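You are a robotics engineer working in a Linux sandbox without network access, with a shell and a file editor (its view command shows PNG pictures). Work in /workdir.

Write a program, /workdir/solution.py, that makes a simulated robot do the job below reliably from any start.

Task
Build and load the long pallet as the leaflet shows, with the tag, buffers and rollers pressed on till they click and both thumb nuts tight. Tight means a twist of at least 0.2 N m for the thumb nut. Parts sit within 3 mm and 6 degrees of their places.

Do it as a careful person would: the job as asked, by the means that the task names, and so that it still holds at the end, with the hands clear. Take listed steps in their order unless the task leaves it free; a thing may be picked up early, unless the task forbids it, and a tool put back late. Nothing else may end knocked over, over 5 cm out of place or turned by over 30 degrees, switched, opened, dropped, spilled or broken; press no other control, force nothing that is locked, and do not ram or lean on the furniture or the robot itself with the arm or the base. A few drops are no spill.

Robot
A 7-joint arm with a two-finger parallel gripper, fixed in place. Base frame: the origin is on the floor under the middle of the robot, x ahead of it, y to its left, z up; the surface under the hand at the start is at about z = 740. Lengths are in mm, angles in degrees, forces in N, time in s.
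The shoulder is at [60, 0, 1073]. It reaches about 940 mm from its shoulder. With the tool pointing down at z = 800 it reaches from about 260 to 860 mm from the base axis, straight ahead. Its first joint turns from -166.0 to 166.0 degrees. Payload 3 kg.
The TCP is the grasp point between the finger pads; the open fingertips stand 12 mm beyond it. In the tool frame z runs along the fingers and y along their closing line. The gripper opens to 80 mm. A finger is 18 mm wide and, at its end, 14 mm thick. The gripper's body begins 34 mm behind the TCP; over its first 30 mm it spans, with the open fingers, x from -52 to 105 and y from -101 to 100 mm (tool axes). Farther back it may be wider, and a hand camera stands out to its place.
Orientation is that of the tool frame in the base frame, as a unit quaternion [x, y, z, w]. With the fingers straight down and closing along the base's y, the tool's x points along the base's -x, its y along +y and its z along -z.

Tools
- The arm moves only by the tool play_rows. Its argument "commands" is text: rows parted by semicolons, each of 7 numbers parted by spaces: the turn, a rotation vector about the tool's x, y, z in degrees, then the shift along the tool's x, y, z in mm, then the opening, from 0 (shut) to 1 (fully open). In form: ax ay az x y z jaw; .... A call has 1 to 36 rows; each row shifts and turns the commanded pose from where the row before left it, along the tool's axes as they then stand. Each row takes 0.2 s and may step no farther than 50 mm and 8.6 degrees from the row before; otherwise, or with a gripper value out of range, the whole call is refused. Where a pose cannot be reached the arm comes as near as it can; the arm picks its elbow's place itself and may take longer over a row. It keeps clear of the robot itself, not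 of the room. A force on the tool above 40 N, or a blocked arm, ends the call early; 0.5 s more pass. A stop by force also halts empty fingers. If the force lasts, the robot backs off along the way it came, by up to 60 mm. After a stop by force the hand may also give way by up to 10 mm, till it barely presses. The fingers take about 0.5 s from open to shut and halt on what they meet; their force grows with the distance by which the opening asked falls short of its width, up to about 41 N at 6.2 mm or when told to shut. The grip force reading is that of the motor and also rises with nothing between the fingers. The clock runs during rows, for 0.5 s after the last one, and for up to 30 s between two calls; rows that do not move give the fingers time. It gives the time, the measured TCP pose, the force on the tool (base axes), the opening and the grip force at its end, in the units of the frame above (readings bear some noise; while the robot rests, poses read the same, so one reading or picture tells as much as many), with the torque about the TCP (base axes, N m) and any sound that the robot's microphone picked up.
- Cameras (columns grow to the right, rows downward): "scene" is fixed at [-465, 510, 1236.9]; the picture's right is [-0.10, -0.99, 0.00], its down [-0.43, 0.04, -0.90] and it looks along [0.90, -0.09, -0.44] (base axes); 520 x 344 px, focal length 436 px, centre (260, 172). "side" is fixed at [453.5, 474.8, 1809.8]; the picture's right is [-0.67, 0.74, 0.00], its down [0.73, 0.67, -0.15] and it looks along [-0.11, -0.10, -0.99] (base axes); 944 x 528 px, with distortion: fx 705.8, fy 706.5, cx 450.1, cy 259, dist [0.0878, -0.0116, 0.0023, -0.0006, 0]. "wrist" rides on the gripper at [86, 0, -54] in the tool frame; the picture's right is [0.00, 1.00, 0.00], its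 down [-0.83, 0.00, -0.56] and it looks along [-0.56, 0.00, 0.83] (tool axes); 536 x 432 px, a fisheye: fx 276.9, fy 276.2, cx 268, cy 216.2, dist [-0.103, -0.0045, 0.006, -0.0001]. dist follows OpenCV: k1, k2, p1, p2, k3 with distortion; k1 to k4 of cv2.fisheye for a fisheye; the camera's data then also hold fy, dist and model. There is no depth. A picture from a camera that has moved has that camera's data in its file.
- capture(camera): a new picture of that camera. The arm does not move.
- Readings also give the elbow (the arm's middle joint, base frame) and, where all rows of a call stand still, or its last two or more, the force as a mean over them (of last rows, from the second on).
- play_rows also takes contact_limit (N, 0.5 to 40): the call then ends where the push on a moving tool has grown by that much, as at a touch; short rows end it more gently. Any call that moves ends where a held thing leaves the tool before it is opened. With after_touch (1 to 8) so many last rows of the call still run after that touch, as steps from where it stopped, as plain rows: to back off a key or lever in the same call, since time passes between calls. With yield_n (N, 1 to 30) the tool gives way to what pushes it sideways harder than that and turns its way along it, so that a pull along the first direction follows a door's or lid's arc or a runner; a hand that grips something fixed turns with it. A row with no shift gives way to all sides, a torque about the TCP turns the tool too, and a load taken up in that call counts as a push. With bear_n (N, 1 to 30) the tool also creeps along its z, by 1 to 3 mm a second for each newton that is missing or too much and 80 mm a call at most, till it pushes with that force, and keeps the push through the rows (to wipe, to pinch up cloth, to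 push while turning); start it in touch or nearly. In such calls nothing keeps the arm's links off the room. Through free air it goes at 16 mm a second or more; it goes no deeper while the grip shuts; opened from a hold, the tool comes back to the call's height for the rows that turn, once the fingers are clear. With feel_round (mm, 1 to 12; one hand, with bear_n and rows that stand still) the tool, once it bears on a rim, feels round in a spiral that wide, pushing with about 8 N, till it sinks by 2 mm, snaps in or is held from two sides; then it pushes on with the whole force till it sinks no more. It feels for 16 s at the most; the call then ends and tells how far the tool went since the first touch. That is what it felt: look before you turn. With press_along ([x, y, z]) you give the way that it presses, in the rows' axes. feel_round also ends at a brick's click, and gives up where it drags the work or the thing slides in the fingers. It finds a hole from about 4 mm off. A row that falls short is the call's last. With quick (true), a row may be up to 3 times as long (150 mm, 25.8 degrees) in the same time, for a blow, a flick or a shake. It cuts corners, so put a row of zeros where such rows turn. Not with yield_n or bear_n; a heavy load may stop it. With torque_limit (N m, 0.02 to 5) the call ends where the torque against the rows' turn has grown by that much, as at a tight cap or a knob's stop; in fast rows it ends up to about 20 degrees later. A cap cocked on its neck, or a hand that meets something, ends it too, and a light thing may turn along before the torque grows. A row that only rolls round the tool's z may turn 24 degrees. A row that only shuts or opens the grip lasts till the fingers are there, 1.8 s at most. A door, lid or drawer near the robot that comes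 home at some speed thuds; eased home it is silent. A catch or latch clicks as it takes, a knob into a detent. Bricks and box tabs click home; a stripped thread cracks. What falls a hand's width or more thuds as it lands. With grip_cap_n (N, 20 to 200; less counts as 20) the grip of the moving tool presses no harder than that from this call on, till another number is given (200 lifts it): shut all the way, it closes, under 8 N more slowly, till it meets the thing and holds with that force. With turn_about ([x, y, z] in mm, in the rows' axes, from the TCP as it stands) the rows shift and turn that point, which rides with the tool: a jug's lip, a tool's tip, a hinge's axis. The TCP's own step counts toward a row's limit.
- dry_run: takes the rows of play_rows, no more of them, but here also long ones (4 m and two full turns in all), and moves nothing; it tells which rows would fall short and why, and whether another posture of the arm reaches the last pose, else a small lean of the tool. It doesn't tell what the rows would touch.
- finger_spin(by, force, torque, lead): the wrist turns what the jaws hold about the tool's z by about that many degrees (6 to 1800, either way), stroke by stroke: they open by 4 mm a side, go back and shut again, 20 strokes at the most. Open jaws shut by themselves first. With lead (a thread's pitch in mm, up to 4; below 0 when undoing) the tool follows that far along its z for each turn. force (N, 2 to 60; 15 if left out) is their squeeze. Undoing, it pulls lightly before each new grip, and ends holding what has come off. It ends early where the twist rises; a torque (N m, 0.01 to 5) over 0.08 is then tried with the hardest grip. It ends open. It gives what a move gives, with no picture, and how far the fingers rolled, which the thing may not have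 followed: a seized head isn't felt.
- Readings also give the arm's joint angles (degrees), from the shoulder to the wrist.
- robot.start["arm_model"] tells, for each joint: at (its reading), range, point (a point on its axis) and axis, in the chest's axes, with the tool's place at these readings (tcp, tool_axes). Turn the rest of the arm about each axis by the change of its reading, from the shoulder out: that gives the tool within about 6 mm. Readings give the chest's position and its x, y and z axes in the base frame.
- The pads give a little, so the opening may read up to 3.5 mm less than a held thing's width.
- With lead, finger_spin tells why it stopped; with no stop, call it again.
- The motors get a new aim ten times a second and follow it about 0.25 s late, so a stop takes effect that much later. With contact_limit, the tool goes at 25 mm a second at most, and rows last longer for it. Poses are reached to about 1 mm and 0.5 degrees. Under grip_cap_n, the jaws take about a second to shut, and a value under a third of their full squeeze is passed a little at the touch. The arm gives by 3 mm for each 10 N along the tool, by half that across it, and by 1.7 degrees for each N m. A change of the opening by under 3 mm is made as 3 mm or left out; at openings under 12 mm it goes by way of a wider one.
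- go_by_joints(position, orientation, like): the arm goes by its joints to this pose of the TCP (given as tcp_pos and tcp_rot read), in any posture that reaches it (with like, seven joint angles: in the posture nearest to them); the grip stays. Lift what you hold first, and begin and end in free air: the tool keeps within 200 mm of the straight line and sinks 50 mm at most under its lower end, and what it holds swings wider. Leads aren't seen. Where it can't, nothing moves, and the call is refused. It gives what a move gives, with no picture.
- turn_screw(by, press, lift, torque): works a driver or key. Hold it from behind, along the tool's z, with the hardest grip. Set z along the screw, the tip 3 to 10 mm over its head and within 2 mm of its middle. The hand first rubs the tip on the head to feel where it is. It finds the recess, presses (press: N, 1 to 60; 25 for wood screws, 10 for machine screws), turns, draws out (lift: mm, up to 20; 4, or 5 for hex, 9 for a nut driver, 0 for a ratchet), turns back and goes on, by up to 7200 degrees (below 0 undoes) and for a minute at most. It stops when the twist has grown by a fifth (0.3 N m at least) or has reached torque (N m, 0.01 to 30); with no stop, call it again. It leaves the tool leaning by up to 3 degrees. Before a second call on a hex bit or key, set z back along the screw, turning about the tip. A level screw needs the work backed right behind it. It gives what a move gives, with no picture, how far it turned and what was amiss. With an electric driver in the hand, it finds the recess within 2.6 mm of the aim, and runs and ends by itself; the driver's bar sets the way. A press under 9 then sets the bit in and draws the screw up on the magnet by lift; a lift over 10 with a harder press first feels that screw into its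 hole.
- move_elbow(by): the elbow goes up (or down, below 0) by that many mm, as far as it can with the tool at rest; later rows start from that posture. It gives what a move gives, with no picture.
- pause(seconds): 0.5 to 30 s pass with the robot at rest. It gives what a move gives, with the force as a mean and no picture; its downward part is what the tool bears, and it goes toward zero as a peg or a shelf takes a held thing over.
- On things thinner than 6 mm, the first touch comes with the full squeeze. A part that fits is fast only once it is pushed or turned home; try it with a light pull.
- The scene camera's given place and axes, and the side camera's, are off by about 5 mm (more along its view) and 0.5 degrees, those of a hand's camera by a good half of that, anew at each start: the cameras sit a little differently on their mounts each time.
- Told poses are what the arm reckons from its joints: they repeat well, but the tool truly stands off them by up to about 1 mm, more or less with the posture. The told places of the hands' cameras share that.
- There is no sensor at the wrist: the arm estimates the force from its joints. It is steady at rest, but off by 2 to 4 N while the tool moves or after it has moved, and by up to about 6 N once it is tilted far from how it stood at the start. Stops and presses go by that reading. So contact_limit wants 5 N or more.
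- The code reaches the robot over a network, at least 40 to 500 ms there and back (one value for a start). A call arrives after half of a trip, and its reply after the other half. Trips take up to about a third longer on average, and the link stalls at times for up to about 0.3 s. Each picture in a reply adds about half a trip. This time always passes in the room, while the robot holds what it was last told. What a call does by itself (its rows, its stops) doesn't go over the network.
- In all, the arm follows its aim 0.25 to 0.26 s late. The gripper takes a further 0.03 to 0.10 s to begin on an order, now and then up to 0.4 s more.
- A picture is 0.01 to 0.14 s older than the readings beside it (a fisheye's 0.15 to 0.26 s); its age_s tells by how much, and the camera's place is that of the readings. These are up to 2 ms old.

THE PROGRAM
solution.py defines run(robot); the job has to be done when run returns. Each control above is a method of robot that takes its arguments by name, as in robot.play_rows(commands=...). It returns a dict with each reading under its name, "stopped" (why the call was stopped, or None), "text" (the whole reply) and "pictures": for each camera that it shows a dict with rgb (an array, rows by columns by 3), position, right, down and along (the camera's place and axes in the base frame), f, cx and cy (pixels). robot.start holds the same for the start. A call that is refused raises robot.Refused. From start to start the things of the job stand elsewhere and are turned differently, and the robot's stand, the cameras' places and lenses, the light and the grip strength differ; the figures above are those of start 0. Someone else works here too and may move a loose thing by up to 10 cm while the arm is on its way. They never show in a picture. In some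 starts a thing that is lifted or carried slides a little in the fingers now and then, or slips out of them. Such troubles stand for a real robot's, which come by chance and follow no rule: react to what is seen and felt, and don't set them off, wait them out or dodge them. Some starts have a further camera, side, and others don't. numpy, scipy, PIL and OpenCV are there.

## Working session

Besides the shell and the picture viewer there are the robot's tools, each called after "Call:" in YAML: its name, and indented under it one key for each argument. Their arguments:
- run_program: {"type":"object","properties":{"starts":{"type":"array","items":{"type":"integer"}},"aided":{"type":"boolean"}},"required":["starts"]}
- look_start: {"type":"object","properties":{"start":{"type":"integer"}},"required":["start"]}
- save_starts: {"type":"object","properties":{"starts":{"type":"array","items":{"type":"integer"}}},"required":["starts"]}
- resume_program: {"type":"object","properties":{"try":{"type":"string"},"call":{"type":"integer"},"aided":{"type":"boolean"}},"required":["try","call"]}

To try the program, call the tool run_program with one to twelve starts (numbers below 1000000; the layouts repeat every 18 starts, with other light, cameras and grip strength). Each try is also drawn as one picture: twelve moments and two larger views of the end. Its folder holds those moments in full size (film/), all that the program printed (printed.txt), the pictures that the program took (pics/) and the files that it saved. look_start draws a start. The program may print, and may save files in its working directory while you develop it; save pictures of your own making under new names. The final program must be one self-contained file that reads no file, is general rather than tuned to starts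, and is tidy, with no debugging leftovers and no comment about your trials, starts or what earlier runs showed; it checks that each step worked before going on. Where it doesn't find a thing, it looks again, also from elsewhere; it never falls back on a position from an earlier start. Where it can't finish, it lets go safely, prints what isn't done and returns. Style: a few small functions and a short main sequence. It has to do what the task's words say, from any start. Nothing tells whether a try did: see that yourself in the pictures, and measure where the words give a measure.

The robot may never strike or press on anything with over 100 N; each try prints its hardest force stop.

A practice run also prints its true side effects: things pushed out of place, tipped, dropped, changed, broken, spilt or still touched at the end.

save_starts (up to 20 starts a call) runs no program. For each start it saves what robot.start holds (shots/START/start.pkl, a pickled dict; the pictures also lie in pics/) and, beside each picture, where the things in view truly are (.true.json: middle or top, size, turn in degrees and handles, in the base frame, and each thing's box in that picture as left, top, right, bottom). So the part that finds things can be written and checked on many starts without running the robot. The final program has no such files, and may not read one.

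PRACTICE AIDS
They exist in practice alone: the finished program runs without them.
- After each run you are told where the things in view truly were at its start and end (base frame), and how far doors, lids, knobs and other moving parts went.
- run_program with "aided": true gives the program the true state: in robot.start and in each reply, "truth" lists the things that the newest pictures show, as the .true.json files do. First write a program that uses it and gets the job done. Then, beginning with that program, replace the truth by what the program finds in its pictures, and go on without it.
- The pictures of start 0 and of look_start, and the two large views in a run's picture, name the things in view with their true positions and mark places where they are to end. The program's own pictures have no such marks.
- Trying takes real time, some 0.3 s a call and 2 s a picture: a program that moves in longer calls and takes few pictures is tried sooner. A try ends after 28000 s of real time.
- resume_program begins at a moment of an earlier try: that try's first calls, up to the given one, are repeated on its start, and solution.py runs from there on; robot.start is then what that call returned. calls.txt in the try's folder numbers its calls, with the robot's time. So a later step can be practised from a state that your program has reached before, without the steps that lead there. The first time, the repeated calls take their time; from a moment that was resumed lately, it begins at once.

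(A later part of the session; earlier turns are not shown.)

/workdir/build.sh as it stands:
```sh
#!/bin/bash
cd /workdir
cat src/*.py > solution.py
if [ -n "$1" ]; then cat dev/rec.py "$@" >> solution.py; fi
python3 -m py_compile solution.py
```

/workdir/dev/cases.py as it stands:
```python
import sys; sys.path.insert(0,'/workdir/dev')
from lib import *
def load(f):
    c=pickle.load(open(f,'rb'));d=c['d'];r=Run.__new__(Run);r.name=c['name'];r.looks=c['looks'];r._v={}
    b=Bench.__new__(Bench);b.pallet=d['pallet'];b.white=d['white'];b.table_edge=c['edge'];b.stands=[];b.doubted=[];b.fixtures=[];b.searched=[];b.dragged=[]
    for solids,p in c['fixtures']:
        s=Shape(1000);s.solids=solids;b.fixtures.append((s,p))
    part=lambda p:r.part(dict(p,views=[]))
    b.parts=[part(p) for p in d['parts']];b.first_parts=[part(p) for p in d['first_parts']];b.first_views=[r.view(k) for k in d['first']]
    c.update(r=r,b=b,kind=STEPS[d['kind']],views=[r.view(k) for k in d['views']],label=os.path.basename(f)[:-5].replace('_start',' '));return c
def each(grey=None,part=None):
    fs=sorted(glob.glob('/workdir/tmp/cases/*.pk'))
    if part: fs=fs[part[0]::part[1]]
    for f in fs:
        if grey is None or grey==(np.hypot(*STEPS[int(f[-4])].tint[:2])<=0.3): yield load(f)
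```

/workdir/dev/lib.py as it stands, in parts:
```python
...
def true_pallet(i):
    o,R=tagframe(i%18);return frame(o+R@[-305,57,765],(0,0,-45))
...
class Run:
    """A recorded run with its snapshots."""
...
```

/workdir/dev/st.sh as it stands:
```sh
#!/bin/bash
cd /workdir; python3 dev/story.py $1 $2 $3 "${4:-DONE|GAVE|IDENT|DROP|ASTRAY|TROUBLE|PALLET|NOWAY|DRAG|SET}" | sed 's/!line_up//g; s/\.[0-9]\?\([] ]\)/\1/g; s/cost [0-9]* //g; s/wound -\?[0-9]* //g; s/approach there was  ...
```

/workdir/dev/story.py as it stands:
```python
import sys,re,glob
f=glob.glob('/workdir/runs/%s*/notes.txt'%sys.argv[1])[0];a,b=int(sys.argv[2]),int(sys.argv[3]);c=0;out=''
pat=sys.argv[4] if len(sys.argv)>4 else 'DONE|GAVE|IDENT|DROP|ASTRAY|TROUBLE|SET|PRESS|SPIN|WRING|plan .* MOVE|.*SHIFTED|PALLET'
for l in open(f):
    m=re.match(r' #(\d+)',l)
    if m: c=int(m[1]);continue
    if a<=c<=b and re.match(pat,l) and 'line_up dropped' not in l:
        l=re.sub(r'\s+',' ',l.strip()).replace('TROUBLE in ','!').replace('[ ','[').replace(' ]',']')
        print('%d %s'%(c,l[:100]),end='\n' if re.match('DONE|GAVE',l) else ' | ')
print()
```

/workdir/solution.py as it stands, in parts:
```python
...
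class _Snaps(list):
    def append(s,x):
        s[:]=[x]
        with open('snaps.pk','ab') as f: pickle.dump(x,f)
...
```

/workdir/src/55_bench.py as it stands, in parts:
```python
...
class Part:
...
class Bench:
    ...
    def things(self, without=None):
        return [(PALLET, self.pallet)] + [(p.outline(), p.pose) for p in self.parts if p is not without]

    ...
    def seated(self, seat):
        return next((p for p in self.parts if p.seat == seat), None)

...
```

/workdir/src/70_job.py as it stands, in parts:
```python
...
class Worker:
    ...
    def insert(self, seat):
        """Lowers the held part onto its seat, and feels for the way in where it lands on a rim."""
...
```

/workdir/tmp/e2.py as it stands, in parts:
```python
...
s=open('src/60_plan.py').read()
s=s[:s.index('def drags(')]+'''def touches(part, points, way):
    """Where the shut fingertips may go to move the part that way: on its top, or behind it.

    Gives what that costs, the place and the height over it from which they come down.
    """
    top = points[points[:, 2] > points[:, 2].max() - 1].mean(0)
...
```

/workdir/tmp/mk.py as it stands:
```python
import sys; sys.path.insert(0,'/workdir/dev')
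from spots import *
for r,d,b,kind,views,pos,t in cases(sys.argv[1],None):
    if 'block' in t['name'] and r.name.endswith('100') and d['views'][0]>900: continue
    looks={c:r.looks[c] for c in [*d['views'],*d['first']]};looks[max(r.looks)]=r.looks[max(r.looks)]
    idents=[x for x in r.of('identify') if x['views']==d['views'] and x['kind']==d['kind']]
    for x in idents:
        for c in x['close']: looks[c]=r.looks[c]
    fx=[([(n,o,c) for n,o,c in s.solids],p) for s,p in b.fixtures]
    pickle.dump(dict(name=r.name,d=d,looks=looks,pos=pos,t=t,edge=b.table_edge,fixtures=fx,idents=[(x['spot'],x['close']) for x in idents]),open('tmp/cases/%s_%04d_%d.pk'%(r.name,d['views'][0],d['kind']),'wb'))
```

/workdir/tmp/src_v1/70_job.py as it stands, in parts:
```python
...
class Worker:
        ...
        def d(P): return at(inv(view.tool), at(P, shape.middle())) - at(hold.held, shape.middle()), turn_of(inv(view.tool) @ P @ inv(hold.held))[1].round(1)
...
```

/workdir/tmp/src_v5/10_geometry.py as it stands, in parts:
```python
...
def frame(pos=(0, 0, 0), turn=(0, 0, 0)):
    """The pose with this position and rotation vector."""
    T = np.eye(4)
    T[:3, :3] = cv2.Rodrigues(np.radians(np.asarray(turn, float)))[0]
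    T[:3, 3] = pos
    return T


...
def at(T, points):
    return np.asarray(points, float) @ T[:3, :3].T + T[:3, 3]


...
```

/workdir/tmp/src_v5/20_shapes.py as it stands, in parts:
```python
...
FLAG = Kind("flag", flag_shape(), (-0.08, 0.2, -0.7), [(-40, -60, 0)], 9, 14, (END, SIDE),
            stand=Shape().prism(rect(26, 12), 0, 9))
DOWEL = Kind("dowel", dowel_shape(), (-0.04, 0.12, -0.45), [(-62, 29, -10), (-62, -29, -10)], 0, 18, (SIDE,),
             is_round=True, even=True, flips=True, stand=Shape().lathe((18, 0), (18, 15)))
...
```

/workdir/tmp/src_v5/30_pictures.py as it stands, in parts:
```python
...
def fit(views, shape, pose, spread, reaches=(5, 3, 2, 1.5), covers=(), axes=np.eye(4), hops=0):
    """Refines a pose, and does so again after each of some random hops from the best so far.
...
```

Call:
run_program:
  starts: [113,114,115,116,117,118,119,120,121,127,129]
  aided: true

```text
start 113: the program ran to its end; ended at 1631 s after 790 calls; force stops 0; side effects: none; picture: runs/022_start113/film.png
truly, at the start (base frame, mm): dowel pin middle [571.0, 366.0, 765.0], turned -45.0 degrees; nest block middle [367.0, 777.0, 756.0], turned -47.0 degrees; terminal strip middle [252.0, 559.0, 756.0], turned -54.0 degrees; dowel pin middle [610.0, 327.0, 765.0], turned -45.0 degrees; nest block middle [339.0, 729.0, 756.0], turned -45.0 degrees; terminal strip middle [127.0, 641.0, 755.0], turned -82.0 degrees; sensor flag middle [608.0, 233.0, 768.0], turned -45.0 degrees; corner roller middle [408.0, 397.0, 755.0], turned 45.0 degrees; corner roller middle [697.0, 414.0, 755.0], turned -45.0 degrees; corner roller middle [615.0, 410.0, 755.0], turned -45.0 degrees; corner roller middle [538.0, 327.0, 755.0], turned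 -25.0 degrees; end buffer middle [490.0, 317.0, 757.0], turned 51.0 degrees; thumb nut middle [566.0, 213.0, 756.0], turned -147.0 degrees; end buffer middle [562.0, 279.0, 757.0], turned -45.0 degrees; thumb nut middle [690.0, 190.0, 748.0], turned -32.0 degrees; data tag middle [656.0, 281.0, 758.0], turned -45.0 degrees
truly, at the end (base frame, mm): dowel pin middle [458.0, 602.0, 773.0], turned -22.0 degrees; nest block middle [461.0, 517.0, 774.0], turned -45.0 degrees; terminal strip middle [461.0, 517.0, 785.0], turned -45.0 degrees; dowel pin middle [417.0, 561.0, 773.0], turned -21.0 degrees; nest block middle [501.0, 558.0, 774.0], turned -45.0 degrees; terminal strip middle [502.0, 558.0, 785.0], turned -45.0 degrees; sensor flag middle [410.0, 523.0, 785.0], turned -45.0 degrees; corner roller middle [436.0, 653.0, 775.0], turned 56.0 degrees; corner roller middle [365.0, 583.0, 775.0], turned -14.0 degrees; corner roller middle [526.0, 421.0, 775.0], turned -37.0 degrees; corner roller middle [597.0, 492.0, 775.0], turned 18.0 degrees; end buffer middle [395.0, 624.0, 775.0], turned 135.0 degrees; thumb nut middle [545.0, 514.0, 793.0], turned -119.0 degrees; end buffer middle [567.0, 451.0, 775.0], turned -45.0 degrees; thumb nut middle [504.0, 473.0, 793.0], turned 92.0 degrees; data tag middle [415.0, 604.0, 767.0], turned 12.0 degrees
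The pallet is built and loaded.

start 114: the program ran to its end; ended at 893 s after 578 calls; force stops 0; side effects: none; picture: runs/022_start114/film.png
truly, at the start (base frame, mm): dowel pin middle [465.0, 402.0, 765.0], turned -45.0 degrees; nest block middle [255.0, 794.0, 756.0], turned 135.0 degrees; terminal strip middle [169.0, 551.0, 756.0], turned -56.0 degrees; dowel pin middle [504.0, 363.0, 765.0], turned -45.0 degrees; nest block middle [193.0, 745.0, 756.0], turned -47.0 degrees; terminal strip middle [91.0, 627.0, 756.0], turned 0.0 degrees; sensor flag middle [502.0, 269.0, 768.0], turned -45.0 degrees; corner roller middle [491.0, 465.0, 755.0], turned -38.0 degrees; corner roller middle [588.0, 434.0, 755.0], turned -78.0 degrees; corner roller middle [532.0, 446.0, 755.0], turned 109.0 degrees; corner roller middle [344.0, 407.0, 755.0], turned 8.0 degrees; end buffer middle [437.0, 354.0, 757.0], turned 122.0 degrees; thumb nut middle [456.0, 238.0, 749.0], turned 10.0 degrees; end buffer middle [411.0, 310.0, 757.0], turned -142.0 degrees; thumb nut middle [627.0, 209.0, 748.0], turned -36.0 degrees; data tag middle [550.0, 317.0, 758.0], turned -45.0 degrees
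truly, at the end (base frame, mm): dowel pin middle [351.0, 635.0, 773.0], turned -38.0 degrees; nest block middle [353.0, 551.0, 774.0], turned 134.0 degrees; terminal strip middle [352.0, 551.0, 785.0], turned -46.0 degrees; dowel pin middle [310.0, 595.0, 773.0], turned -12.0 degrees; nest block middle [395.0, 590.0, 774.0], turned -46.0 degrees; terminal strip middle [395.0, 591.0, 785.0], turned -46.0 degrees; sensor flag middle [303.0, 557.0, 785.0], turned -46.0 degrees; corner roller middle [417.0, 454.0, 775.0], turned -31.0 degrees; corner roller middle [330.0, 687.0, 775.0], turned -32.0 degrees; corner roller middle [258.0, 618.0, 775.0], turned 136.0 degrees; corner roller middle [489.0, 523.0, 775.0], turned 14.0 degrees; end buffer middle [458.0, 483.0, 775.0], turned 134.0 degrees; thumb nut middle [396.0, 506.0, 793.0], turned 49.0 degrees; end buffer middle [289.0, 658.0, 775.0], turned -46.0 degrees; thumb nut middle [437.0, 546.0, 793.0], turned -2.0 degrees; data tag middle [308.0, 638.0, 767.0], turned -7.0 degrees
The pallet is built and loaded.

start 115: the program ran to its end; ended at 1940 s after 1146 calls; force stops 0; side effects: none; picture: runs/022_start115/film.png
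truly, at the start (base frame, mm): dowel pin middle [359.0, 366.0, 765.0], turned -45.0 degrees; nest block middle [138.0, 760.0, 756.0], turned -44.0 degrees; terminal strip middle [50.0, 501.0, 755.0], turned -130.0 degrees; dowel pin middle [398.0, 327.0, 765.0], turned -45.0 degrees; nest block middle [87.0, 709.0, 756.0], turned -47.0 degrees; terminal strip middle [-50.0, 640.0, 756.0], turned 130.0 degrees; sensor flag middle [396.0, 233.0, 768.0], turned -45.0 degrees; corner roller middle [499.0, 418.0, 755.0], turned 41.0 degrees; corner roller middle [417.0, 522.0, 755.0], turned -10.0 degrees; corner roller middle [278.0, 377.0, 755.0], turned -76.0 degrees; corner roller middle [460.0, 430.0, 755.0], turned 139.0 degrees; end buffer middle [407.0, 392.0, 757.0], turned -62.0 degrees; thumb nut middle [547.0, 327.0, 756.0], turned -31.0 degrees; end buffer middle [330.0, 279.0, 757.0], turned -127.0 degrees; thumb nut middle [516.0, 254.0, 748.0], turned 22.0 degrees; data tag middle [444.0, 281.0, 758.0], turned -45.0 degrees
truly, at the end (base frame, mm): dowel pin middle [245.0, 602.0, 773.0], turned -21.0 degrees; nest block middle [289.0, 558.0, 774.0], turned -45.0 degrees; terminal strip middle [248.0, 517.0, 785.0], turned -45.0 degrees; dowel pin middle [204.0, 561.0, 773.0], turned -30.0 degrees; nest block middle [248.0, 517.0, 774.0], turned -45.0 degrees; terminal strip middle [288.0, 558.0, 785.0], turned 135.0 degrees; sensor flag middle [198.0, 524.0, 785.0], turned -45.0 degrees; corner roller middle [153.0, 583.0, 775.0], turned 81.0 degrees; corner roller middle [385.0, 492.0, 775.0], turned -19.0 degrees; corner roller middle [223.0, 653.0, 775.0], turned -45.0 degrees; corner roller middle [314.0, 422.0, 775.0], turned 152.0 degrees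; end buffer middle [355.0, 451.0, 775.0], turned -45.0 degrees; thumb nut middle [333.0, 514.0, 793.0], turned 2.0 degrees; end buffer middle [182.0, 624.0, 775.0], turned -45.0 degrees; thumb nut middle [292.0, 473.0, 793.0], turned 87.0 degrees; data tag middle [202.0, 604.0, 767.0], turned -130.0 degrees
The pallet is built and loaded.

start 116: the program ran to its end; ended at 1869 s after 889 calls; force stops 0; side effects: none; picture: runs/022_start116/film.png
truly, at the start (base frame, mm): dowel pin middle [501.0, 366.0, 765.0], turned -45.0 degrees; nest block middle [279.0, 760.0, 756.0], turned -44.0 degrees; terminal strip middle [81.0, 681.0, 756.0], turned 149.0 degrees; dowel pin middle [540.0, 327.0, 765.0], turned -45.0 degrees; nest block middle [228.0, 709.0, 756.0], turned -47.0 degrees; terminal strip middle [158.0, 539.0, 754.0], turned -61.0 degrees; sensor flag middle [537.0, 233.0, 768.0], turned -45.0 degrees; corner roller middle [337.0, 406.0, 755.0], turned 21.0 degrees; corner roller middle [481.0, 602.0, 755.0], turned -104.0 degrees; corner roller middle [574.0, 455.0, 755.0], turned -79.0 degrees; corner roller middle [629.0, 426.0, 755.0], turned -155.0 degrees; end buffer middle [435.0, 327.0, 757.0], turned -9.0 degrees; thumb nut middle [679.0, 399.0, 756.0], turned 160.0 degrees; end buffer middle [491.0, 279.0, 757.0], turned -45.0 degrees; thumb nut middle [557.0, 191.0, 756.0], turned 129.0 degrees; data tag middle [585.0, 281.0, 758.0], turned -45.0 degrees
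truly, at the end (base frame, mm): dowel pin middle [346.0, 561.0, 773.0], turned -28.0 degrees; nest block middle [390.0, 517.0, 774.0], turned -45.0 degrees; terminal strip middle [389.0, 517.0, 785.0], turned 135.0 degrees; dowel pin middle [387.0, 601.0, 773.0], turned -23.0 degrees; nest block middle [431.0, 558.0, 774.0], turned -45.0 degrees; terminal strip middle [430.0, 558.0, 785.0], turned -45.0 degrees; sensor flag middle [339.0, 523.0, 785.0], turned 135.0 degrees; corner roller middle [365.0, 653.0, 775.0], turned 41.0 degrees; corner roller middle [455.0, 421.0, 775.0], turned 152.0 degrees; corner roller middle [526.0, 491.0, 775.0], turned -35.0 degrees; corner roller middle [294.0, 583.0, 775.0], turned -121.0 degrees; end buffer middle [324.0, 624.0, 775.0], turned 135.0 degrees; thumb nut middle [433.0, 473.0, 793.0], turned 141.0 degrees; end buffer middle [496.0, 451.0, 776.0], turned -45.0 degrees; thumb nut middle [474.0, 514.0, 793.0], turned 160.0 degrees; data tag middle [344.0, 604.0, 767.0], turned -29.0 degrees
The pallet is built and loaded.

start 117: the program ran to its end; ended at 1170 s after 613 calls; force stops 0; side effects: none; picture: runs/022_start117/film.png
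truly, at the start (base frame, mm): dowel pin middle [607.0, 402.0, 765.0], turned -45.0 degrees; nest block middle [385.0, 795.0, 756.0], turned -44.0 degrees; terminal strip middle [211.0, 690.0, 756.0], turned -134.0 degrees; dowel pin middle [646.0, 363.0, 765.0], turned -45.0 degrees; nest block middle [330.0, 689.0, 756.0], turned -140.0 degrees; terminal strip middle [288.0, 543.0, 754.0], turned 49.0 degrees; sensor flag middle [643.0, 269.0, 768.0], turned -45.0 degrees; corner roller middle [707.0, 516.0, 755.0], turned 118.0 degrees; corner roller middle [674.0, 487.0, 755.0], turned -82.0 degrees; corner roller middle [605.0, 349.0, 755.0], turned 142.0 degrees; corner roller middle [665.0, 396.0, 755.0], turned 95.0 degrees; end buffer middle [431.0, 441.0, 757.0], turned -26.0 degrees; thumb nut middle [754.0, 405.0, 756.0], turned 110.0 degrees; end buffer middle [530.0, 418.0, 757.0], turned 98.0 degrees; thumb nut middle [712.0, 200.0, 748.0], turned -87.0 degrees; data tag middle [692.0, 317.0, 758.0], turned -45.0 degrees
truly, at the end (base frame, mm): dowel pin middle [493.0, 638.0, 773.0], turned -24.0 degrees; nest block middle [497.0, 553.0, 774.0], turned -45.0 degrees; terminal strip middle [497.0, 554.0, 785.0], turned -45.0 degrees; dowel pin middle [452.0, 597.0, 773.0], turned -30.0 degrees; nest block middle [538.0, 594.0, 774.0], turned -45.0 degrees; terminal strip middle [538.0, 594.0, 785.0], turned 135.0 degrees; sensor flag middle [445.0, 559.0, 785.0], turned -45.0 degrees; corner roller middle [562.0, 457.0, 775.0], turned 107.0 degrees; corner roller middle [400.0, 618.0, 775.0], turned -51.0 degrees; corner roller middle [471.0, 689.0, 775.0], turned 151.0 degrees; corner roller middle [633.0, 528.0, 775.0], turned 107.0 degrees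; end buffer middle [430.0, 659.0, 775.0], turned -45.0 degrees; thumb nut middle [540.0, 509.0, 793.0], turned 127.0 degrees; end buffer middle [603.0, 487.0, 775.0], turned -45.0 degrees; thumb nut middle [581.0, 550.0, 793.0], turned -60.0 degrees; data tag middle [450.0, 640.0, 767.0], turned -5.0 degrees
The pallet is built and loaded.

start 118: the program crashed; ended at 3001 s after 1373 calls; force stops 0; side effects: none; picture: runs/022_start118/film.png
truly, at the start (base frame, mm): dowel pin middle [501.0, 437.0, 765.0], turned -45.0 degrees; nest block middle [279.0, 831.0, 756.0], turned -44.0 degrees; terminal strip middle [86.0, 763.0, 756.0], turned 162.0 degrees; dowel pin middle [540.0, 398.0, 765.0], turned -45.0 degrees; nest block middle [228.0, 780.0, 756.0], turned -47.0 degrees; terminal strip middle [177.0, 629.0, 756.0], turned 160.0 degrees; sensor flag middle [537.0, 304.0, 768.0], turned -45.0 degrees; corner roller middle [403.0, 399.0, 755.0], turned 108.0 degrees; corner roller middle [626.0, 484.0, 755.0], turned -45.0 degrees; corner roller middle [564.0, 421.0, 755.0], turned 143.0 degrees; corner roller middle [596.0, 551.0, 755.0], turned 101.0 degrees; end buffer middle [351.0, 472.0, 757.0], turned -159.0 degrees; thumb nut middle [657.0, 456.0, 756.0], turned -48.0 degrees; end buffer middle [468.0, 413.0, 757.0], turned -49.0 degrees; thumb nut middle [635.0, 253.0, 748.0], turned -37.0 degrees; data tag middle [585.0, 352.0, 758.0], turned -45.0 degrees
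truly, at the end (base frame, mm): dowel pin middle [387.0, 673.0, 773.0], turned 0.0 degrees; nest block middle [390.0, 589.0, 774.0], turned -46.0 degrees; terminal strip middle [394.0, 585.0, 788.0], turned 134.0 degrees; dowel pin middle [335.0, 612.0, 769.0], turned -135.0 degrees; nest block middle [431.0, 628.0, 774.0], turned -46.0 degrees; terminal strip middle [431.0, 629.0, 785.0], turned 135.0 degrees; sensor flag middle [340.0, 594.0, 785.0], turned -45.0 degrees; corner roller middle [526.0, 562.0, 775.0], turned 125.0 degrees; corner roller middle [365.0, 724.0, 775.0], turned -5.0 degrees; corner roller middle [294.0, 654.0, 775.0], turned 177.0 degrees; corner roller middle [455.0, 492.0, 775.0], turned 111.0 degrees; end buffer middle [496.0, 522.0, 775.0], turned -46.0 degrees; thumb nut middle [433.0, 544.0, 793.0], turned -36.0 degrees; end buffer middle [324.0, 695.0, 775.0], turned -45.0 degrees; thumb nut middle [474.0, 585.0, 793.0], turned -4.0 degrees; data tag middle [344.0, 675.0, 767.0], turned 12.0 degrees
robot time is up

start 119: the program ran to its end; ended at 1227 s after 647 calls; force stops 0; side effects: none; picture: runs/022_start119/film.png
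truly, at the start (base frame, mm): dowel pin middle [571.0, 296.0, 765.0], turned -45.0 degrees; nest block middle [350.0, 689.0, 756.0], turned -43.0 degrees; terminal strip middle [251.0, 590.0, 756.0], turned -48.0 degrees; dowel pin middle [610.0, 257.0, 765.0], turned -45.0 degrees; nest block middle [301.0, 529.0, 756.0], turned 46.0 degrees; terminal strip middle [295.0, 394.0, 754.0], turned -16.0 degrees; sensor flag middle [608.0, 163.0, 768.0], turned -45.0 degrees; corner roller middle [614.0, 380.0, 755.0], turned -50.0 degrees; corner roller middle [697.0, 343.0, 755.0], turned -45.0 degrees; corner roller middle [528.0, 197.0, 755.0], turned -119.0 degrees; corner roller middle [592.0, 344.0, 755.0], turned 84.0 degrees; end buffer middle [497.0, 255.0, 757.0], turned 121.0 degrees; thumb nut middle [742.0, 297.0, 756.0], turned -45.0 degrees; end buffer middle [455.0, 281.0, 757.0], turned -160.0 degrees; thumb nut middle [729.0, 237.0, 756.0], turned -10.0 degrees; data tag middle [656.0, 211.0, 758.0], turned -45.0 degrees
truly, at the end (base frame, mm): dowel pin middle [416.0, 490.0, 773.0], turned -22.0 degrees; nest block middle [501.0, 487.0, 774.0], turned -45.0 degrees; terminal strip middle [460.0, 447.0, 785.0], turned -45.0 degrees; dowel pin middle [457.0, 531.0, 773.0], turned -18.0 degrees; nest block middle [460.0, 446.0, 774.0], turned 135.0 degrees; terminal strip middle [501.0, 487.0, 785.0], turned -45.0 degrees; sensor flag middle [410.0, 453.0, 785.0], turned -45.0 degrees; corner roller middle [526.0, 351.0, 775.0], turned -37.0 degrees; corner roller middle [597.0, 422.0, 775.0], turned -36.0 degrees; corner roller middle [436.0, 583.0, 775.0], turned -76.0 degrees; corner roller middle [365.0, 512.0, 775.0], turned 67.0 degrees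; end buffer middle [395.0, 553.0, 775.0], turned 135.0 degrees; thumb nut middle [504.0, 402.0, 793.0], turned -23.0 degrees; end buffer middle [567.0, 381.0, 775.0], turned 135.0 degrees; thumb nut middle [545.0, 443.0, 793.0], turned 20.0 degrees; data tag middle [414.0, 533.0, 767.0], turned -7.0 degrees
The pallet is built and loaded.

start 120: the program ran to its end; ended at 1027 s after 530 calls; force stops 0; side effects: none; picture: runs/022_start120/film.png
truly, at the start (base frame, mm): dowel pin middle [571.0, 296.0, 765.0], turned -45.0 degrees; nest block middle [350.0, 689.0, 756.0], turned -43.0 degrees; terminal strip middle [251.0, 590.0, 756.0], turned -48.0 degrees; dowel pin middle [610.0, 257.0, 765.0], turned -45.0 degrees; nest block middle [299.0, 639.0, 756.0], turned -47.0 degrees; terminal strip middle [223.0, 521.0, 756.0], turned 174.0 degrees; sensor flag middle [608.0, 163.0, 768.0], turned -45.0 degrees; corner roller middle [424.0, 318.0, 755.0], turned 67.0 degrees; corner roller middle [545.0, 534.0, 755.0], turned -42.0 degrees; corner roller middle [691.0, 381.0, 755.0], turned -5.0 degrees; corner roller middle [464.0, 270.0, 755.0], turned 55.0 degrees; end buffer middle [517.0, 282.0, 757.0], turned 137.0 degrees; thumb nut middle [670.0, 300.0, 756.0], turned 47.0 degrees; end buffer middle [558.0, 237.0, 757.0], turned -152.0 degrees; thumb nut middle [714.0, 101.0, 748.0], turned -138.0 degrees; data tag middle [656.0, 211.0, 758.0], turned -45.0 degrees
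truly, at the end (base frame, mm): dowel pin middle [458.0, 531.0, 773.0], turned -22.0 degrees; nest block middle [461.0, 447.0, 774.0], turned -45.0 degrees; terminal strip middle [460.0, 447.0, 785.0], turned -45.0 degrees; dowel pin middle [417.0, 490.0, 773.0], turned -15.0 degrees; nest block middle [502.0, 487.0, 774.0], turned -45.0 degrees; terminal strip middle [501.0, 487.0, 785.0], turned 135.0 degrees; sensor flag middle [410.0, 452.0, 785.0], turned -45.0 degrees; corner roller middle [436.0, 583.0, 775.0], turned 84.0 degrees; corner roller middle [526.0, 351.0, 775.0], turned -45.0 degrees; corner roller middle [365.0, 512.0, 775.0], turned 20.0 degrees; corner roller middle [597.0, 422.0, 775.0], turned 67.0 degrees; end buffer middle [567.0, 381.0, 775.0], turned 135.0 degrees; thumb nut middle [504.0, 402.0, 793.0], turned 68.0 degrees; end buffer middle [395.0, 553.0, 775.0], turned -46.0 degrees; thumb nut middle [545.0, 443.0, 793.0], turned -100.0 degrees; data tag middle [414.0, 533.0, 767.0], turned 2.0 degrees
The pallet is built and loaded.

start 121: the program ran to its end; ended at 1187 s after 630 calls; force stops 0; side effects: none; picture: runs/022_start121/film.png
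truly, at the start (base frame, mm): dowel pin middle [571.0, 366.0, 765.0], turned -45.0 degrees; nest block middle [374.0, 764.0, 756.0], turned 138.0 degrees; terminal strip middle [251.0, 661.0, 756.0], turned -48.0 degrees; dowel pin middle [610.0, 327.0, 765.0], turned -45.0 degrees; nest block middle [328.0, 707.0, 756.0], turned -44.0 degrees; terminal strip middle [291.0, 460.0, 753.0], turned -29.0 degrees; sensor flag middle [608.0, 233.0, 768.0], turned -45.0 degrees; corner roller middle [697.0, 403.0, 755.0], turned -68.0 degrees; corner roller middle [564.0, 590.0, 755.0], turned -54.0 degrees; corner roller middle [592.0, 398.0, 755.0], turned 15.0 degrees; corner roller middle [654.0, 371.0, 755.0], turned -45.0 degrees; end buffer middle [499.0, 358.0, 757.0], turned -96.0 degrees; thumb nut middle [764.0, 351.0, 756.0], turned 101.0 degrees; end buffer middle [534.0, 310.0, 757.0], turned 169.0 degrees; thumb nut middle [566.0, 193.0, 753.0], turned -45.0 degrees; data tag middle [656.0, 281.0, 758.0], turned -45.0 degrees
truly, at the end (base frame, mm): dowel pin middle [416.0, 560.0, 773.0], turned -25.0 degrees; nest block middle [459.0, 516.0, 774.0], turned 134.0 degrees; terminal strip middle [459.0, 516.0, 785.0], turned -46.0 degrees; dowel pin middle [457.0, 601.0, 773.0], turned -20.0 degrees; nest block middle [501.0, 556.0, 774.0], turned -46.0 degrees; terminal strip middle [501.0, 557.0, 785.0], turned -45.0 degrees; sensor flag middle [409.0, 523.0, 785.0], turned -45.0 degrees; corner roller middle [595.0, 490.0, 775.0], turned -168.0 degrees; corner roller middle [364.0, 583.0, 775.0], turned -41.0 degrees; corner roller middle [524.0, 420.0, 775.0], turned 22.0 degrees; corner roller middle [436.0, 653.0, 775.0], turned -15.0 degrees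; end buffer middle [395.0, 623.0, 775.0], turned -46.0 degrees; thumb nut middle [544.0, 512.0, 793.0], turned 115.0 degrees; end buffer middle [565.0, 449.0, 775.0], turned 135.0 degrees; thumb nut middle [503.0, 472.0, 793.0], turned -28.0 degrees; data tag middle [414.0, 603.0, 767.0], turned 12.0 degrees
The pallet is built and loaded.

start 127: the program ran to its end; ended at 284 s after 99 calls; force stops 0; side effects: none; picture: runs/022_start127/film.png
truly, at the start (base frame, mm): dowel pin middle [536.0, 331.0, 765.0], turned -45.0 degrees; nest block middle [315.0, 725.0, 756.0], turned -44.0 degrees; terminal strip middle [97.0, 605.0, 756.0], turned 18.0 degrees; dowel pin middle [575.0, 292.0, 765.0], turned -45.0 degrees; nest block middle [264.0, 674.0, 756.0], turned -47.0 degrees; terminal strip middle [188.0, 487.0, 752.0], turned -26.0 degrees; sensor flag middle [573.0, 198.0, 768.0], turned -45.0 degrees; corner roller middle [587.0, 369.0, 755.0], turned -31.0 degrees; corner roller middle [667.0, 400.0, 755.0], turned -7.0 degrees; corner roller middle [353.0, 390.0, 755.0], turned 134.0 degrees; corner roller middle [619.0, 336.0, 755.0], turned -45.0 degrees; end buffer middle [530.0, 273.0, 757.0], turned 36.0 degrees; thumb nut middle [708.0, 361.0, 756.0], turned -87.0 degrees; end buffer middle [460.0, 318.0, 757.0], turned 141.0 degrees; thumb nut middle [678.0, 198.0, 748.0], turned 118.0 degrees; data tag middle [621.0, 246.0, 758.0], turned -45.0 degrees
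truly, at the end (base frame, mm): dowel pin middle [536.0, 331.0, 765.0], turned -45.0 degrees; nest block middle [315.0, 725.0, 756.0], turned -44.0 degrees; terminal strip middle [97.0, 605.0, 756.0], turned 18.0 degrees; dowel pin middle [575.0, 292.0, 765.0], turned -45.0 degrees; nest block middle [271.0, 689.0, 756.0], turned -44.0 degrees; terminal strip middle [213.0, 461.0, 748.0], turned -37.0 degrees; sensor flag middle [573.0, 198.0, 768.0], turned -45.0 degrees; corner roller middle [587.0, 369.0, 755.0], turned -31.0 degrees; corner roller middle [667.0, 400.0, 755.0], turned -7.0 degrees; corner roller middle [362.0, 424.0, 755.0], turned 158.0 degrees; corner roller middle [619.0, 336.0, 755.0], turned -45.0 degrees; end buffer middle [530.0, 273.0, 757.0], turned 36.0 degrees; thumb nut middle [708.0, 361.0, 756.0], turned -87.0 degrees; end buffer middle [436.0, 317.0, 757.0], turned -180.0 degrees; thumb nut middle [708.0, 202.0, 748.0], turned 105.0 degrees; data tag middle [621.0, 283.0, 758.0], turned -45.0 degrees

start 129: the program ran to its end; ended at 897 s after 376 calls; force stops 0; side effects: none; picture: runs/022_start129/film.png
truly, at the start (base frame, mm): dowel pin middle [430.0, 366.0, 765.0], turned -45.0 degrees; nest block middle [209.0, 760.0, 756.0], turned -43.0 degrees; terminal strip middle [110.0, 661.0, 756.0], turned -48.0 degrees; dowel pin middle [469.0, 327.0, 765.0], turned -45.0 degrees; nest block middle [158.0, 709.0, 756.0], turned -47.0 degrees; terminal strip middle [-1.0, 641.0, 756.0], turned 122.0 degrees; sensor flag middle [467.0, 233.0, 768.0], turned -45.0 degrees; corner roller middle [434.0, 410.0, 755.0], turned 22.0 degrees; corner roller middle [572.0, 431.0, 755.0], turned 161.0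 degrees; corner roller middle [353.0, 346.0, 755.0], turned -51.0 degrees; corner roller middle [521.0, 441.0, 755.0], turned -141.0 degrees; end buffer middle [532.0, 482.0, 757.0], turned -127.0 degrees; thumb nut middle [631.0, 365.0, 756.0], turned 141.0 degrees; end buffer middle [383.0, 310.0, 757.0], turned 10.0 degrees; thumb nut middle [537.0, 165.0, 748.0], turned -134.0 degrees; data tag middle [515.0, 281.0, 758.0], turned -45.0 degrees
truly, at the end (base frame, mm): dowel pin middle [316.0, 602.0, 773.0], turned -14.0 degrees; nest block middle [209.0, 760.0, 756.0], turned -44.0 degrees; terminal strip middle [110.0, 661.0, 756.0], turned -48.0 degrees; dowel pin middle [323.0, 382.0, 752.0], turned -45.0 degrees; nest block middle [158.0, 709.0, 756.0], turned -47.0 degrees; terminal strip middle [-1.0, 641.0, 756.0], turned 122.0 degrees; sensor flag middle [269.0, 523.0, 785.0], turned -45.0 degrees; corner roller middle [434.0, 410.0, 755.0], turned 22.0 degrees; corner roller middle [572.0, 431.0, 755.0], turned 161.0 degrees; corner roller middle [353.0, 346.0, 755.0], turned -51.0 degrees; corner roller middle [521.0, 441.0, 755.0], turned -141.0 degrees; end buffer middle [532.0, 482.0, 757.0], turned -127.0 degrees; thumb nut middle [631.0, 365.0, 756.0], turned 141.0 degrees; end buffer middle [383.0, 310.0, 757.0], turned 10.0 degrees; thumb nut middle [537.0, 165.0, 748.0], turned -134.0 degrees; data tag middle [515.0, 281.0, 758.0], turned -45.0 degrees
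```

```bash
cd /workdir; ./build.sh; dev/st.sh 022_start118 0 1400 | cut -c1-3800; grep -h DRAGGED runs/022_start12[79]/notes.txt | cut -c1-200
```

```text
 +tag 72 DROP buffer 9 of 20 | 109 IDENT buffer [-22 -107 -8] tilt 0 trust 0.69 | 160 SET DOWN [-40 -119 -8] | 173 SET DOWN [201 -120 -8] |  +buffer 211 SET DOWN [-39 -119 -7] |  +buffer  +roller  +roller  +roller  +roller 313 DROP flag 16 of 18 | 348 IDENT flag [-110 -12 22] tilt 20 trust 0.18 | 354 IDENT flag [-40 -59 19] tilt 0 trust 0.65 |  +flag 387 DROP dowel 11 of 15 | 423 IDENT dowel [-30 16 17] tilt 0 trust 0.58 |  +dowel  +dowel 485 DROP block 9 of 13 | 520 IDENT block [-25 23 25] tilt 13 trust 0.51 | 526 IDENT block [-231 -50 14] tilt 102 trust 0.01 | 532 IDENT block [140 0 9] tilt 152 trust 0.08 | 538 IDENT block [22 11 44] tilt 127 trust 0.20 | 541 !approach it was not where it had been seen | 579 IDENT block [-34 6 8] tilt 0 trust 0.47 | 585 IDENT block [-146 -33 11] tilt 84 trust 0.11 | 591 IDENT block [90 -158 9] tilt 174 trust 0.03 | 597 IDENT block [68 21 29] tilt 172 trust 0.18 |  +block 631 SET DOWN [-239 -44 -7] | 671 !insert it did not go onto its seat | 706 IDENT block [0 -19 13] tilt 6 trust 0.52 | 712 IDENT block [-142 43 8] tilt 159 trust 0.09 | 718 IDENT block [-2 -50 25] tilt 166 trust 0.22 | 724 IDENT block [-154 19 27] tilt 163 trust 0.10 | 739 SET DOWN [-1 -120 -8] | 776 !insert it did not go onto its seat | 811 IDENT block [-0 -24 13] tilt 4 trust 0.57 | 826 SET DOWN [0 -120 -8] | 864 !insert it did not go onto its seat | 872 SET DOWN [20 -120 -10] | 939 !insert it did not go onto its seat | 947 SET DOWN [19 -120 -8] | 1018 !insert it did not go onto its seat | 1053 IDENT block [-0 -32 13] tilt 3 trust 0.56 | 1087 !insert it did not go onto its seat | 1093 SET DOWN [19 -120 -9] | 1143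  the part slipped out of the fingers | 1178 IDENT block [0 -19 8] tilt 0 trust 0.53 | 1184 IDENT block [0 -18 8] tilt 0 trust 0.55 | 1190 IDENT block [-205 55 7] tilt 141 trust 0.01 | 1198 IDENT block [3 -12 13] tilt 173 trust 0.37 | 1215 SET DOWN [-0 -119 -9] |  +block 1268 DROP nut 18 of 20 | 1303 IDENT nut [55 28 27] tilt 52 trust 0.64 |  +nut  +nut  +blue strip 1372 DROP orange strip 16 of 19 |  
DRAGGED tag ([621.0, 246.0, 758.0], 0, -45.0) ([621.0, 283.0, 758.0], 0, -45.0)
DRAGGED buffer ([460.0, 318.0, 757.0], 0, 141.0) ([436.0, 317.0, 757.0], 0, -180.0)
DRAGGED roller ([353.0, 390.0, 755.0], 0, 134.0) ([362.0, 424.0, 755.0], 0, 158.0)
DRAGGED thumb nut ([678.0, 198.0, 748.0], 0, 118.0) ([708.0, 202.0, 748.0], 0, 105.0)
DRAGGED blue strip ([188.0, 487.0, 752.0], 9, -26.0) ([213.0, 461.0, 748.0], 0, -37.0)
DRAGGED nest block ([264.0, 674.0, 756.0], 0, -47.0) ([271.0, 689.0, 756.0], 0, -44.0)
DRAGGED? ([349.0, 527.0, 770.0], 90, 20.0) None None 0 ([375.0, 532.0, 769.0], 90, -1.0)
DRAGGED? ([342.0, 530.0, 775.0], 90, -145.0) None None 0 ([363.0, 527.0, 768.0], 90, 179.0)
```

```bash
cd /workdir; cat > tmp/r3.py <<'E'
import sys; sys.path.insert(0,'/workdir/dev')
from lib import *
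name=sys.argv[1];R=Run(name);P=true_pallet(R.start);last=None
for c in range(int(sys.argv[3]),min(int(sys.argv[4]),len(R.log))):
    t=[(*at(inv(P),x['centre']).round(),x['tilt']) for x in R.log[c][2].get('truth') or [] if sys.argv[2] in x['name']]
    t=sorted(t,key=lambda x:x[1])
    if t and (last is None or len(t)==len(last) and np.abs(np.array(t)-last).max()>2): print(c,np.array(t).astype(int).tolist());last=np.array(t)
E
python3 tmp/r3.py 022_start118 dowel 440 1400; awk '/ #63[2-9] | #6[4-7][0-9] /{p=1} / #674 /{p=0} p' runs/022_start118/notes.txt | grep -v "capture\|dry_" | cut -c1-170 | head -70
```

```text
440 [[241, -56, 0, 0], [-62, 30, 17, 12]]
443 [[241, -56, 0, 0], [-64, 26, 28, 13]]
445 [[241, -56, 0, 0], [-63, 28, 32, 13]]
447 [[241, -56, 0, 0], [-63, 29, 24, 13]]
448 [[241, -56, 0, 0], [-63, 29, 17, 13]]
450 [[241, -56, 0, 0], [-60, 32, 11, 12]]
451 [[241, -56, 0, 0], [-62, 30, 8, 0]]
466 [[-61, -27, 29, 1], [-62, 30, 8, 0]]
468 [[-62, -28, 21, 1], [-62, 30, 8, 0]]
469 [[-62, -28, 8, 1], [-62, 30, 8, 0]]
521 [[-40, -39, 5, 90], [-62, 30, 8, 0]]
648 [[-41, -39, 5, 94], [-62, 30, 8, 0]]
649 [[-41, -39, 5, 90], [-62, 30, 8, 0]]
671 [[-42, -42, 4, 91], [-62, 30, 8, 0]]
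672 [[-43, -34, 4, 90], [-62, 30, 8, 0]]
843 [[-46, -32, 4, 90], [-61, 29, 8, 0]]
918 [[-49, -30, 4, 90], [-61, 29, 8, 0]]
939 [[-51, -31, 5, 93], [-61, 29, 8, 0]]
940 [[-51, -31, 4, 90], [-61, 29, 8, 0]]
1006 [[-52, -35, 5, 90], [-61, 29, 8, 0]]
1019 [[-52, -39, 4, 90], [-61, 29, 8, 0]]
1088 [[-54, -35, 5, 90], [-61, 29, 8, 0]]
1143 [[-54, -49, 5, 90], [-62, 30, 8, 1]]
plan nest block (0, -29, 0) cost 0.8 lean 4 wound -18 open 52 at [-239.6  -44.4   -7.7] tilt 4
 #633 play 16  t 1296.7 [211.6, 746.3, 799.9] F [1.0, -0.2, -0.3] w 52.1  
examined [-0.74 -0.46 -1.48] tilt 0
plan nest block (0, -29, 0) cost 0.0 lean 0 wound -18 open 52 at [-239.8  -45.3   -9.2] tilt 0
 #636 play 2  t 1300.6 [208.0, 745.3, 789.3] F [1.2, 0.0, 0.3] w 52.1  
 #637 play 2  t 1301.8 [208.0, 745.2, 789.2] F [1.2, 0.0, 0.1] w 52.1  
 #638 play 5 contact_limit=8 t 1303.6 [208.2, 744.5, 767.2] F [1.8, 0.4, 1.5] w 52.1  
 #639 play 2  t 1305.0 [207.3, 744.2, 766.4] F [0.7, 1.4, 0.8] w 37.6  
 #640 play 16  t 1309.0 [390.0, 586.5, 818.5] F [0.8, 1.1, -2.0] w 37.6  
sight pallet [-0.05  0.32  0.15]
 #642 play 2  t 1311.6 [390.0, 586.9, 810.3] F [1.4, 0.0, -2.2] w 37.6  
 #643 play 2  t 1312.7 [389.8, 587.8, 810.8] F [1.8, -0.1, -2.2] w 37.6  
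 #644 play 2  t 1313.9 [390.0, 586.8, 810.0] F [1.0, -0.3, -2.7] w 37.6  
 #645 play 2  t 1315.0 [390.0, 587.9, 810.2] F [1.2, -0.6, -3.0] w 37.6  
lined [-0.6 -0.4 26.5] lean 0
 #646 play 21 contact_limit=6 t 1319.0 [390.3, 588.1, 791.3] F [1.8, 0.7, 0.8] w 37.6 row 16: changed by as much as was asked 
I nest block push6 [-0.5 -0.7  7.6]
 #647 play 9 contact_limit=7 t 1320.7 [390.6, 587.8, 791.0] F [2.0, -0.5, 0.3] w 37.6 row 5: changed by as much as was asked 
I nest block push7 [-0.1 -0.7  7.3]
 #648 play 3 bear_n=8.0 feel_round=2 press_along=[ 0.01 -0.    1.  ] t 1338.0 [390.5, 586.9, 789.7] F [0.2, -0.8, 8.8] w 37.6  {'went': [-0.3, -1.3, -1.2]}
I nest block FEEL2 [ 0.5 -0.   6. ]
 #649 play 7  t 1340.2 [389.8, 586.3, 815.1] F [1.8, 0.6, -2.0] w 37.6  
 #650 play 3  t 1341.6 [389.8, 586.3, 815.2] F [1.9, 0.6, -2.2] w 37.6  
 #651 play 2  t 1342.8 [390.1, 587.0, 820.6] F [1.0, 1.0, -2.5] w 37.6  
sight pallet [-0.08  0.59  0.02] SHIFTED [0.08 0.15 0.14] [ 0.72 -3.21 -0.83]
 #653 play 6  t 1346.2 [389.8, 587.5, 820.5] F [2.5, 0.8, -2.2] w 37.6  
sight pallet [-0.13  0.54  0.08]
 #655 play 2  t 1348.6 [390.2, 588.3, 811.1] F [2.9, 0.4, -1.6] w 37.6  
lined [-0.   0.  27.3] lean 3
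 #656 play 22 contact_limit=6 t 1352.7 [390.1, 588.4, 791.6] F [1.6, 0.0, 0.5] w 37.6 row 17: changed by as much as was asked 
I nest block push6 [-0.2 -0.2  7.8]
 #657 play 9 contact_limit=7 t 1354.5 [390.1, 588.1, 791.3] F [1.4, -0.5, 0.6] w 37.6 row 5: changed by as much as was asked 
I nest block push7 [ 0.1 -0.   7.5]
 #658 play 3 bear_n=8.0 feel_round=3 press_along=[-0.05 -0.01  1.  ] t 1371.9 [388.2, 588.1, 790.2] F [3.0, -7.9, 6.9] w 37.6  {'went': [-2.0, -0.3, -1.0]}
I nest block FEEL3 [-1.3  1.3  6.4]
 #659 play 7  t 1374.1 [387.2, 589.5, 816.5] F [0.4, -0.5, -2.4] w 37.6  
 #660 play 3  t 1375.5 [387.2, 589.5, 816.5] F [0.2, -0.5, -2.5] w 37.6  
 #661 play 2  t 1376.6 [389.9, 587.9, 819.5] F [1.5, 0.3, -1.8] w 37.6  
sight pallet [-0.16  0.44  0.14] SHIFTED [1.35 0.21 0.83] [-1.43 -3.75  0.43]
 #663 play 6  t 1379.8 [388.6, 589.0, 820.2] F [0.6, 0.9, -2.3] w 37.6  
sight pallet [-0.52  0.45  0.31]
 #665 play 2  t 1382.2 [388.9, 589.9, 812.3] F [0.8, 0.5, -2.0] w 37.6  
 #666 play 2  t 1383.3 [387.6, 590.2, 812.6] F [1.2, 0.5, -2.3] w 37.6  
 #667 play 2  t 1384.5 [388.6, 589.2, 812.9] F [0.9, 0.8, -2.9] w 37.6  
 #668 play 2  t 1385.6 [387.9, 590.0, 812.4] F [0.4, 1.0, -2.8] w 37.6  
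lined [-0.4 -0.3 27.7] lean 6
 #669 play 22 contact_limit=6 t 1389.4 [388.2, 590.0, 792.4] F [1.5, 1.0, -1.8] w 37.6 row 15: changed by as much as was asked 
I nest block push6 [-0.2 -0.3  7.7]
 #670 play 9 contact_limit=7 t 1391.0 [388.3, 590.1, 792.2] F [1.8, 1.1, -1.3] w 37.6 row 4: changed by as much as was asked 
I nest block push7 [-0.2 -0.4  7.5]
 #671 play 3 bear_n=8.0 feel_round=4 press_along=[-0.11  0.01  0.99] t 1408.3 [386.9, 588.0, 789.8] F [4.5, 3.1, 7.0] w 37.6  {'went': [-1.4, -2.1, -2.3]}
I nest block FEEL4 [0.3 2.1 5.1]
TROUBLE in insert it did not go onto its seat
 #672 play 4  t 1409.8 [386.1, 585.8, 820.7] F [1.7, 0.0, 0.2] w 0.0 row 4: the held thing left the tool 
recovered
 #673 play 13  t 1413.2 [612.8, 286.3, 936.5] F [0.8, -0.1, 1.7] w 80.2  
 #675 play 5  t 1415.3 [513.4, 385.8, 936.9] F [1.2, -0.5, -0.1] w 80.2  
 #677 play 5  t 1417.5 [392.7, 505.4, 936.5] F [2.2, 0.1, 0.0] w 80.2  
 #679 play 5  t 1419.7 [271.9, 625.2, 936.8] F [0.8, -0.3, 0.2] w 80.2  
 #681 play 5  t 1422.0 [151.5, 744.5, 935.6] F [1.1, -0.6, 0.1] w 80.2  
 #683 play 4  t 1424.7 [267.3, 762.9, 936.9] F [2.7, -1.2, -0.1] w 80.2  
 #685 play 7  t 1427.2 [455.4, 624.8, 937.1] F [1.0, 0.0, -0.5] w 80.2  
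 #687 play 7  t 1429.8 [639.5, 441.1, 936.4] F [1.7, -0.7, -1.0] w 80.2  
 #689 play 11  t 1433.9 [408.8, 604.9, 846.5] F [2.4, 0.1, -1.2] w 80.2  
 #691 play 13  t 1437.7 [381.5, 626.2, 850.9] F [2.4, 0.8, 0.9] w 80.2  
 #693 play 6  t 1440.8 [405.5, 602.5, 841.1] F [1.5, 0.3, 0.1] w 80.2  
 #695 play 6  t 1443.2 [429.4, 577.8, 850.7] F [1.2, -2.0, -0.4] w 80.2  
 #697 play 14  t 1447.2 [408.5, 604.7, 846.3] F [2.6, -0.1, -0.7] w 80.2  
 #699 play 10  t 1450.3 [370.4, 566.4, 845.8] F [1.3, -0.5, 0.8] w 80.2  
spots nest block [[18.0, -24.0, 8.0], [-218.0, 30.0, -9.0], [68.0, -122.0, -9.0], [-206.0, -40.0, -9.0]]
```

```bash
cd /workdir; python3 tmp/mk.py 022 > /dev/null 2>&1; cat > tmp/s3.py <<'E'
import sys,os; sys.path.insert(0,'/workdir/dev')
from cases import *
G={};M={}
for c in each(None,(int(sys.argv[1]),2)):
    b,r=c['b'],c['r'];close=c['views'][8:]
    if c['label'].startswith('018 57') or c['label'].startswith('019 7'): continue
    for kind in (FLAG,DOWEL):
        for seat in kind.seats:
            part=b.seated(seat);there=part is not None and not (c['label'].startswith('022 118') and seat[1]==-29 and c['d']['views'][0]>480)
            if part is None:
                if kind is c['kind']: continue
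                part=Part(kind,b.pallet@frame(seat))
            covers=b.things(without=part)
            q=[fit([v],kind.shape,part.pose,(.5,.5,.7,1,1,.5),(3,2,1.5),covers,b.pallet)[1] for v in close]
            Q=fit(close,kind.shape,part.pose,(.5,.5,.7,1,1,.5),(3,2,1.5),covers,b.pallet)[1]
            (G if there else M).setdefault(kind.name,[]).append((round(Q,2),round(sorted(q)[-2],2),c['label'],c['kind'].name))
pickle.dump((G,M),open('tmp/s3_%s.pk'%sys.argv[1],'wb'))
E
(python3 tmp/s3.py 0 &); python3 tmp/s3.py 1; sleep 20; python3 - <<'E'
import pickle
A=[pickle.load(open('/workdir/tmp/s3_%d.pk'%i,'rb')) for i in (0,1)]
for k in ('flag','dowel'):
    G=sorted(A[0][0][k]+A[1][0][k]);M=sorted(A[0][1][k]+A[1][1][k])
    print(k,len(G),'median',G[len(G)//2][:2],'low',[(float(a),float(b),c,d[-5:]) for a,b,c,d in G[:7]]);print(' missing',len(M),'median',M[len(M)//2][:2],[(float(a),float(b),c,d[-5:]) for a,b,c,d in M[-6:]])
    print([(float(a),float(b),c) for a,b,c,d in M if '118' in c][:14] if k=='dowel' else '')
E
```

```text
flag 92 median (0.62, 0.73) low [(0.46, 0.77, '020 91_1132', 'strip'), (0.53, 0.65, '020 96_0889', 'strip'), (0.53, 0.76, '020 100_1335', 'strip'), (0.54, 0.67, '020 96_0525', 'strip'), (0.54, 0.68, '022 118_0391', 'dowel'), (0.54, 0.69, '020 100_0746', 'block'), (0.54, 0.7, '022 118_0544', 'block')]
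 missing 38 median (0.13, 0.2) [(0.15, 0.18, '020 95_0071', 'uffer'), (0.15, 0.18, '020 98_0094', 'uffer'), (0.15, 0.2, '018 66_0112', 'uffer'), (0.16, 0.18, '022 119_0159', 'oller'), (0.16, 0.19, '020 100_0194', 'oller'), (0.16, 0.2, '022 120_0065', 'uffer')]

dowel 168 median (0.62, 0.76) low [(0.06, 0.09, '020 96_0525', 'strip'), (0.06, 0.11, '020 91_1008', 'block'), (0.06, 0.11, '022 116_0412', 'block'), (0.08, 0.12, '022 118_0488', 'block'), (0.1, 0.12, '020 99_0295', 'block'), (0.12, 0.15, '020 96_0725', 'strip'), (0.13, 0.18, '018 66_0464', 'block')]
 missing 110 median (0.12, 0.2) [(0.16, 0.23, '019 82_0072', 'uffer'), (0.17, 0.17, '022 118_0544', 'block'), (0.17, 0.22, '022 119_0079', 'uffer'), (0.18, 0.19, '022 118_1271', 'b nut'), (0.26, 0.36, '022 120_0065', 'uffer'), (0.65, 0.73, '022 118_0488', 'block')]
[(0.08, 0.13, '022 118_1021'), (0.09, 0.12, '022 118_0316'), (0.1, 0.12, '022 118_0316'), (0.1, 0.13, '022 118_0077'), (0.11, 0.15, '022 118_0674'), (0.13, 0.2, '022 118_0077'), (0.17, 0.17, '022 118_0544'), (0.18, 0.19, '022 118_1271'), (0.65, 0.73, '022 118_0488')]
```

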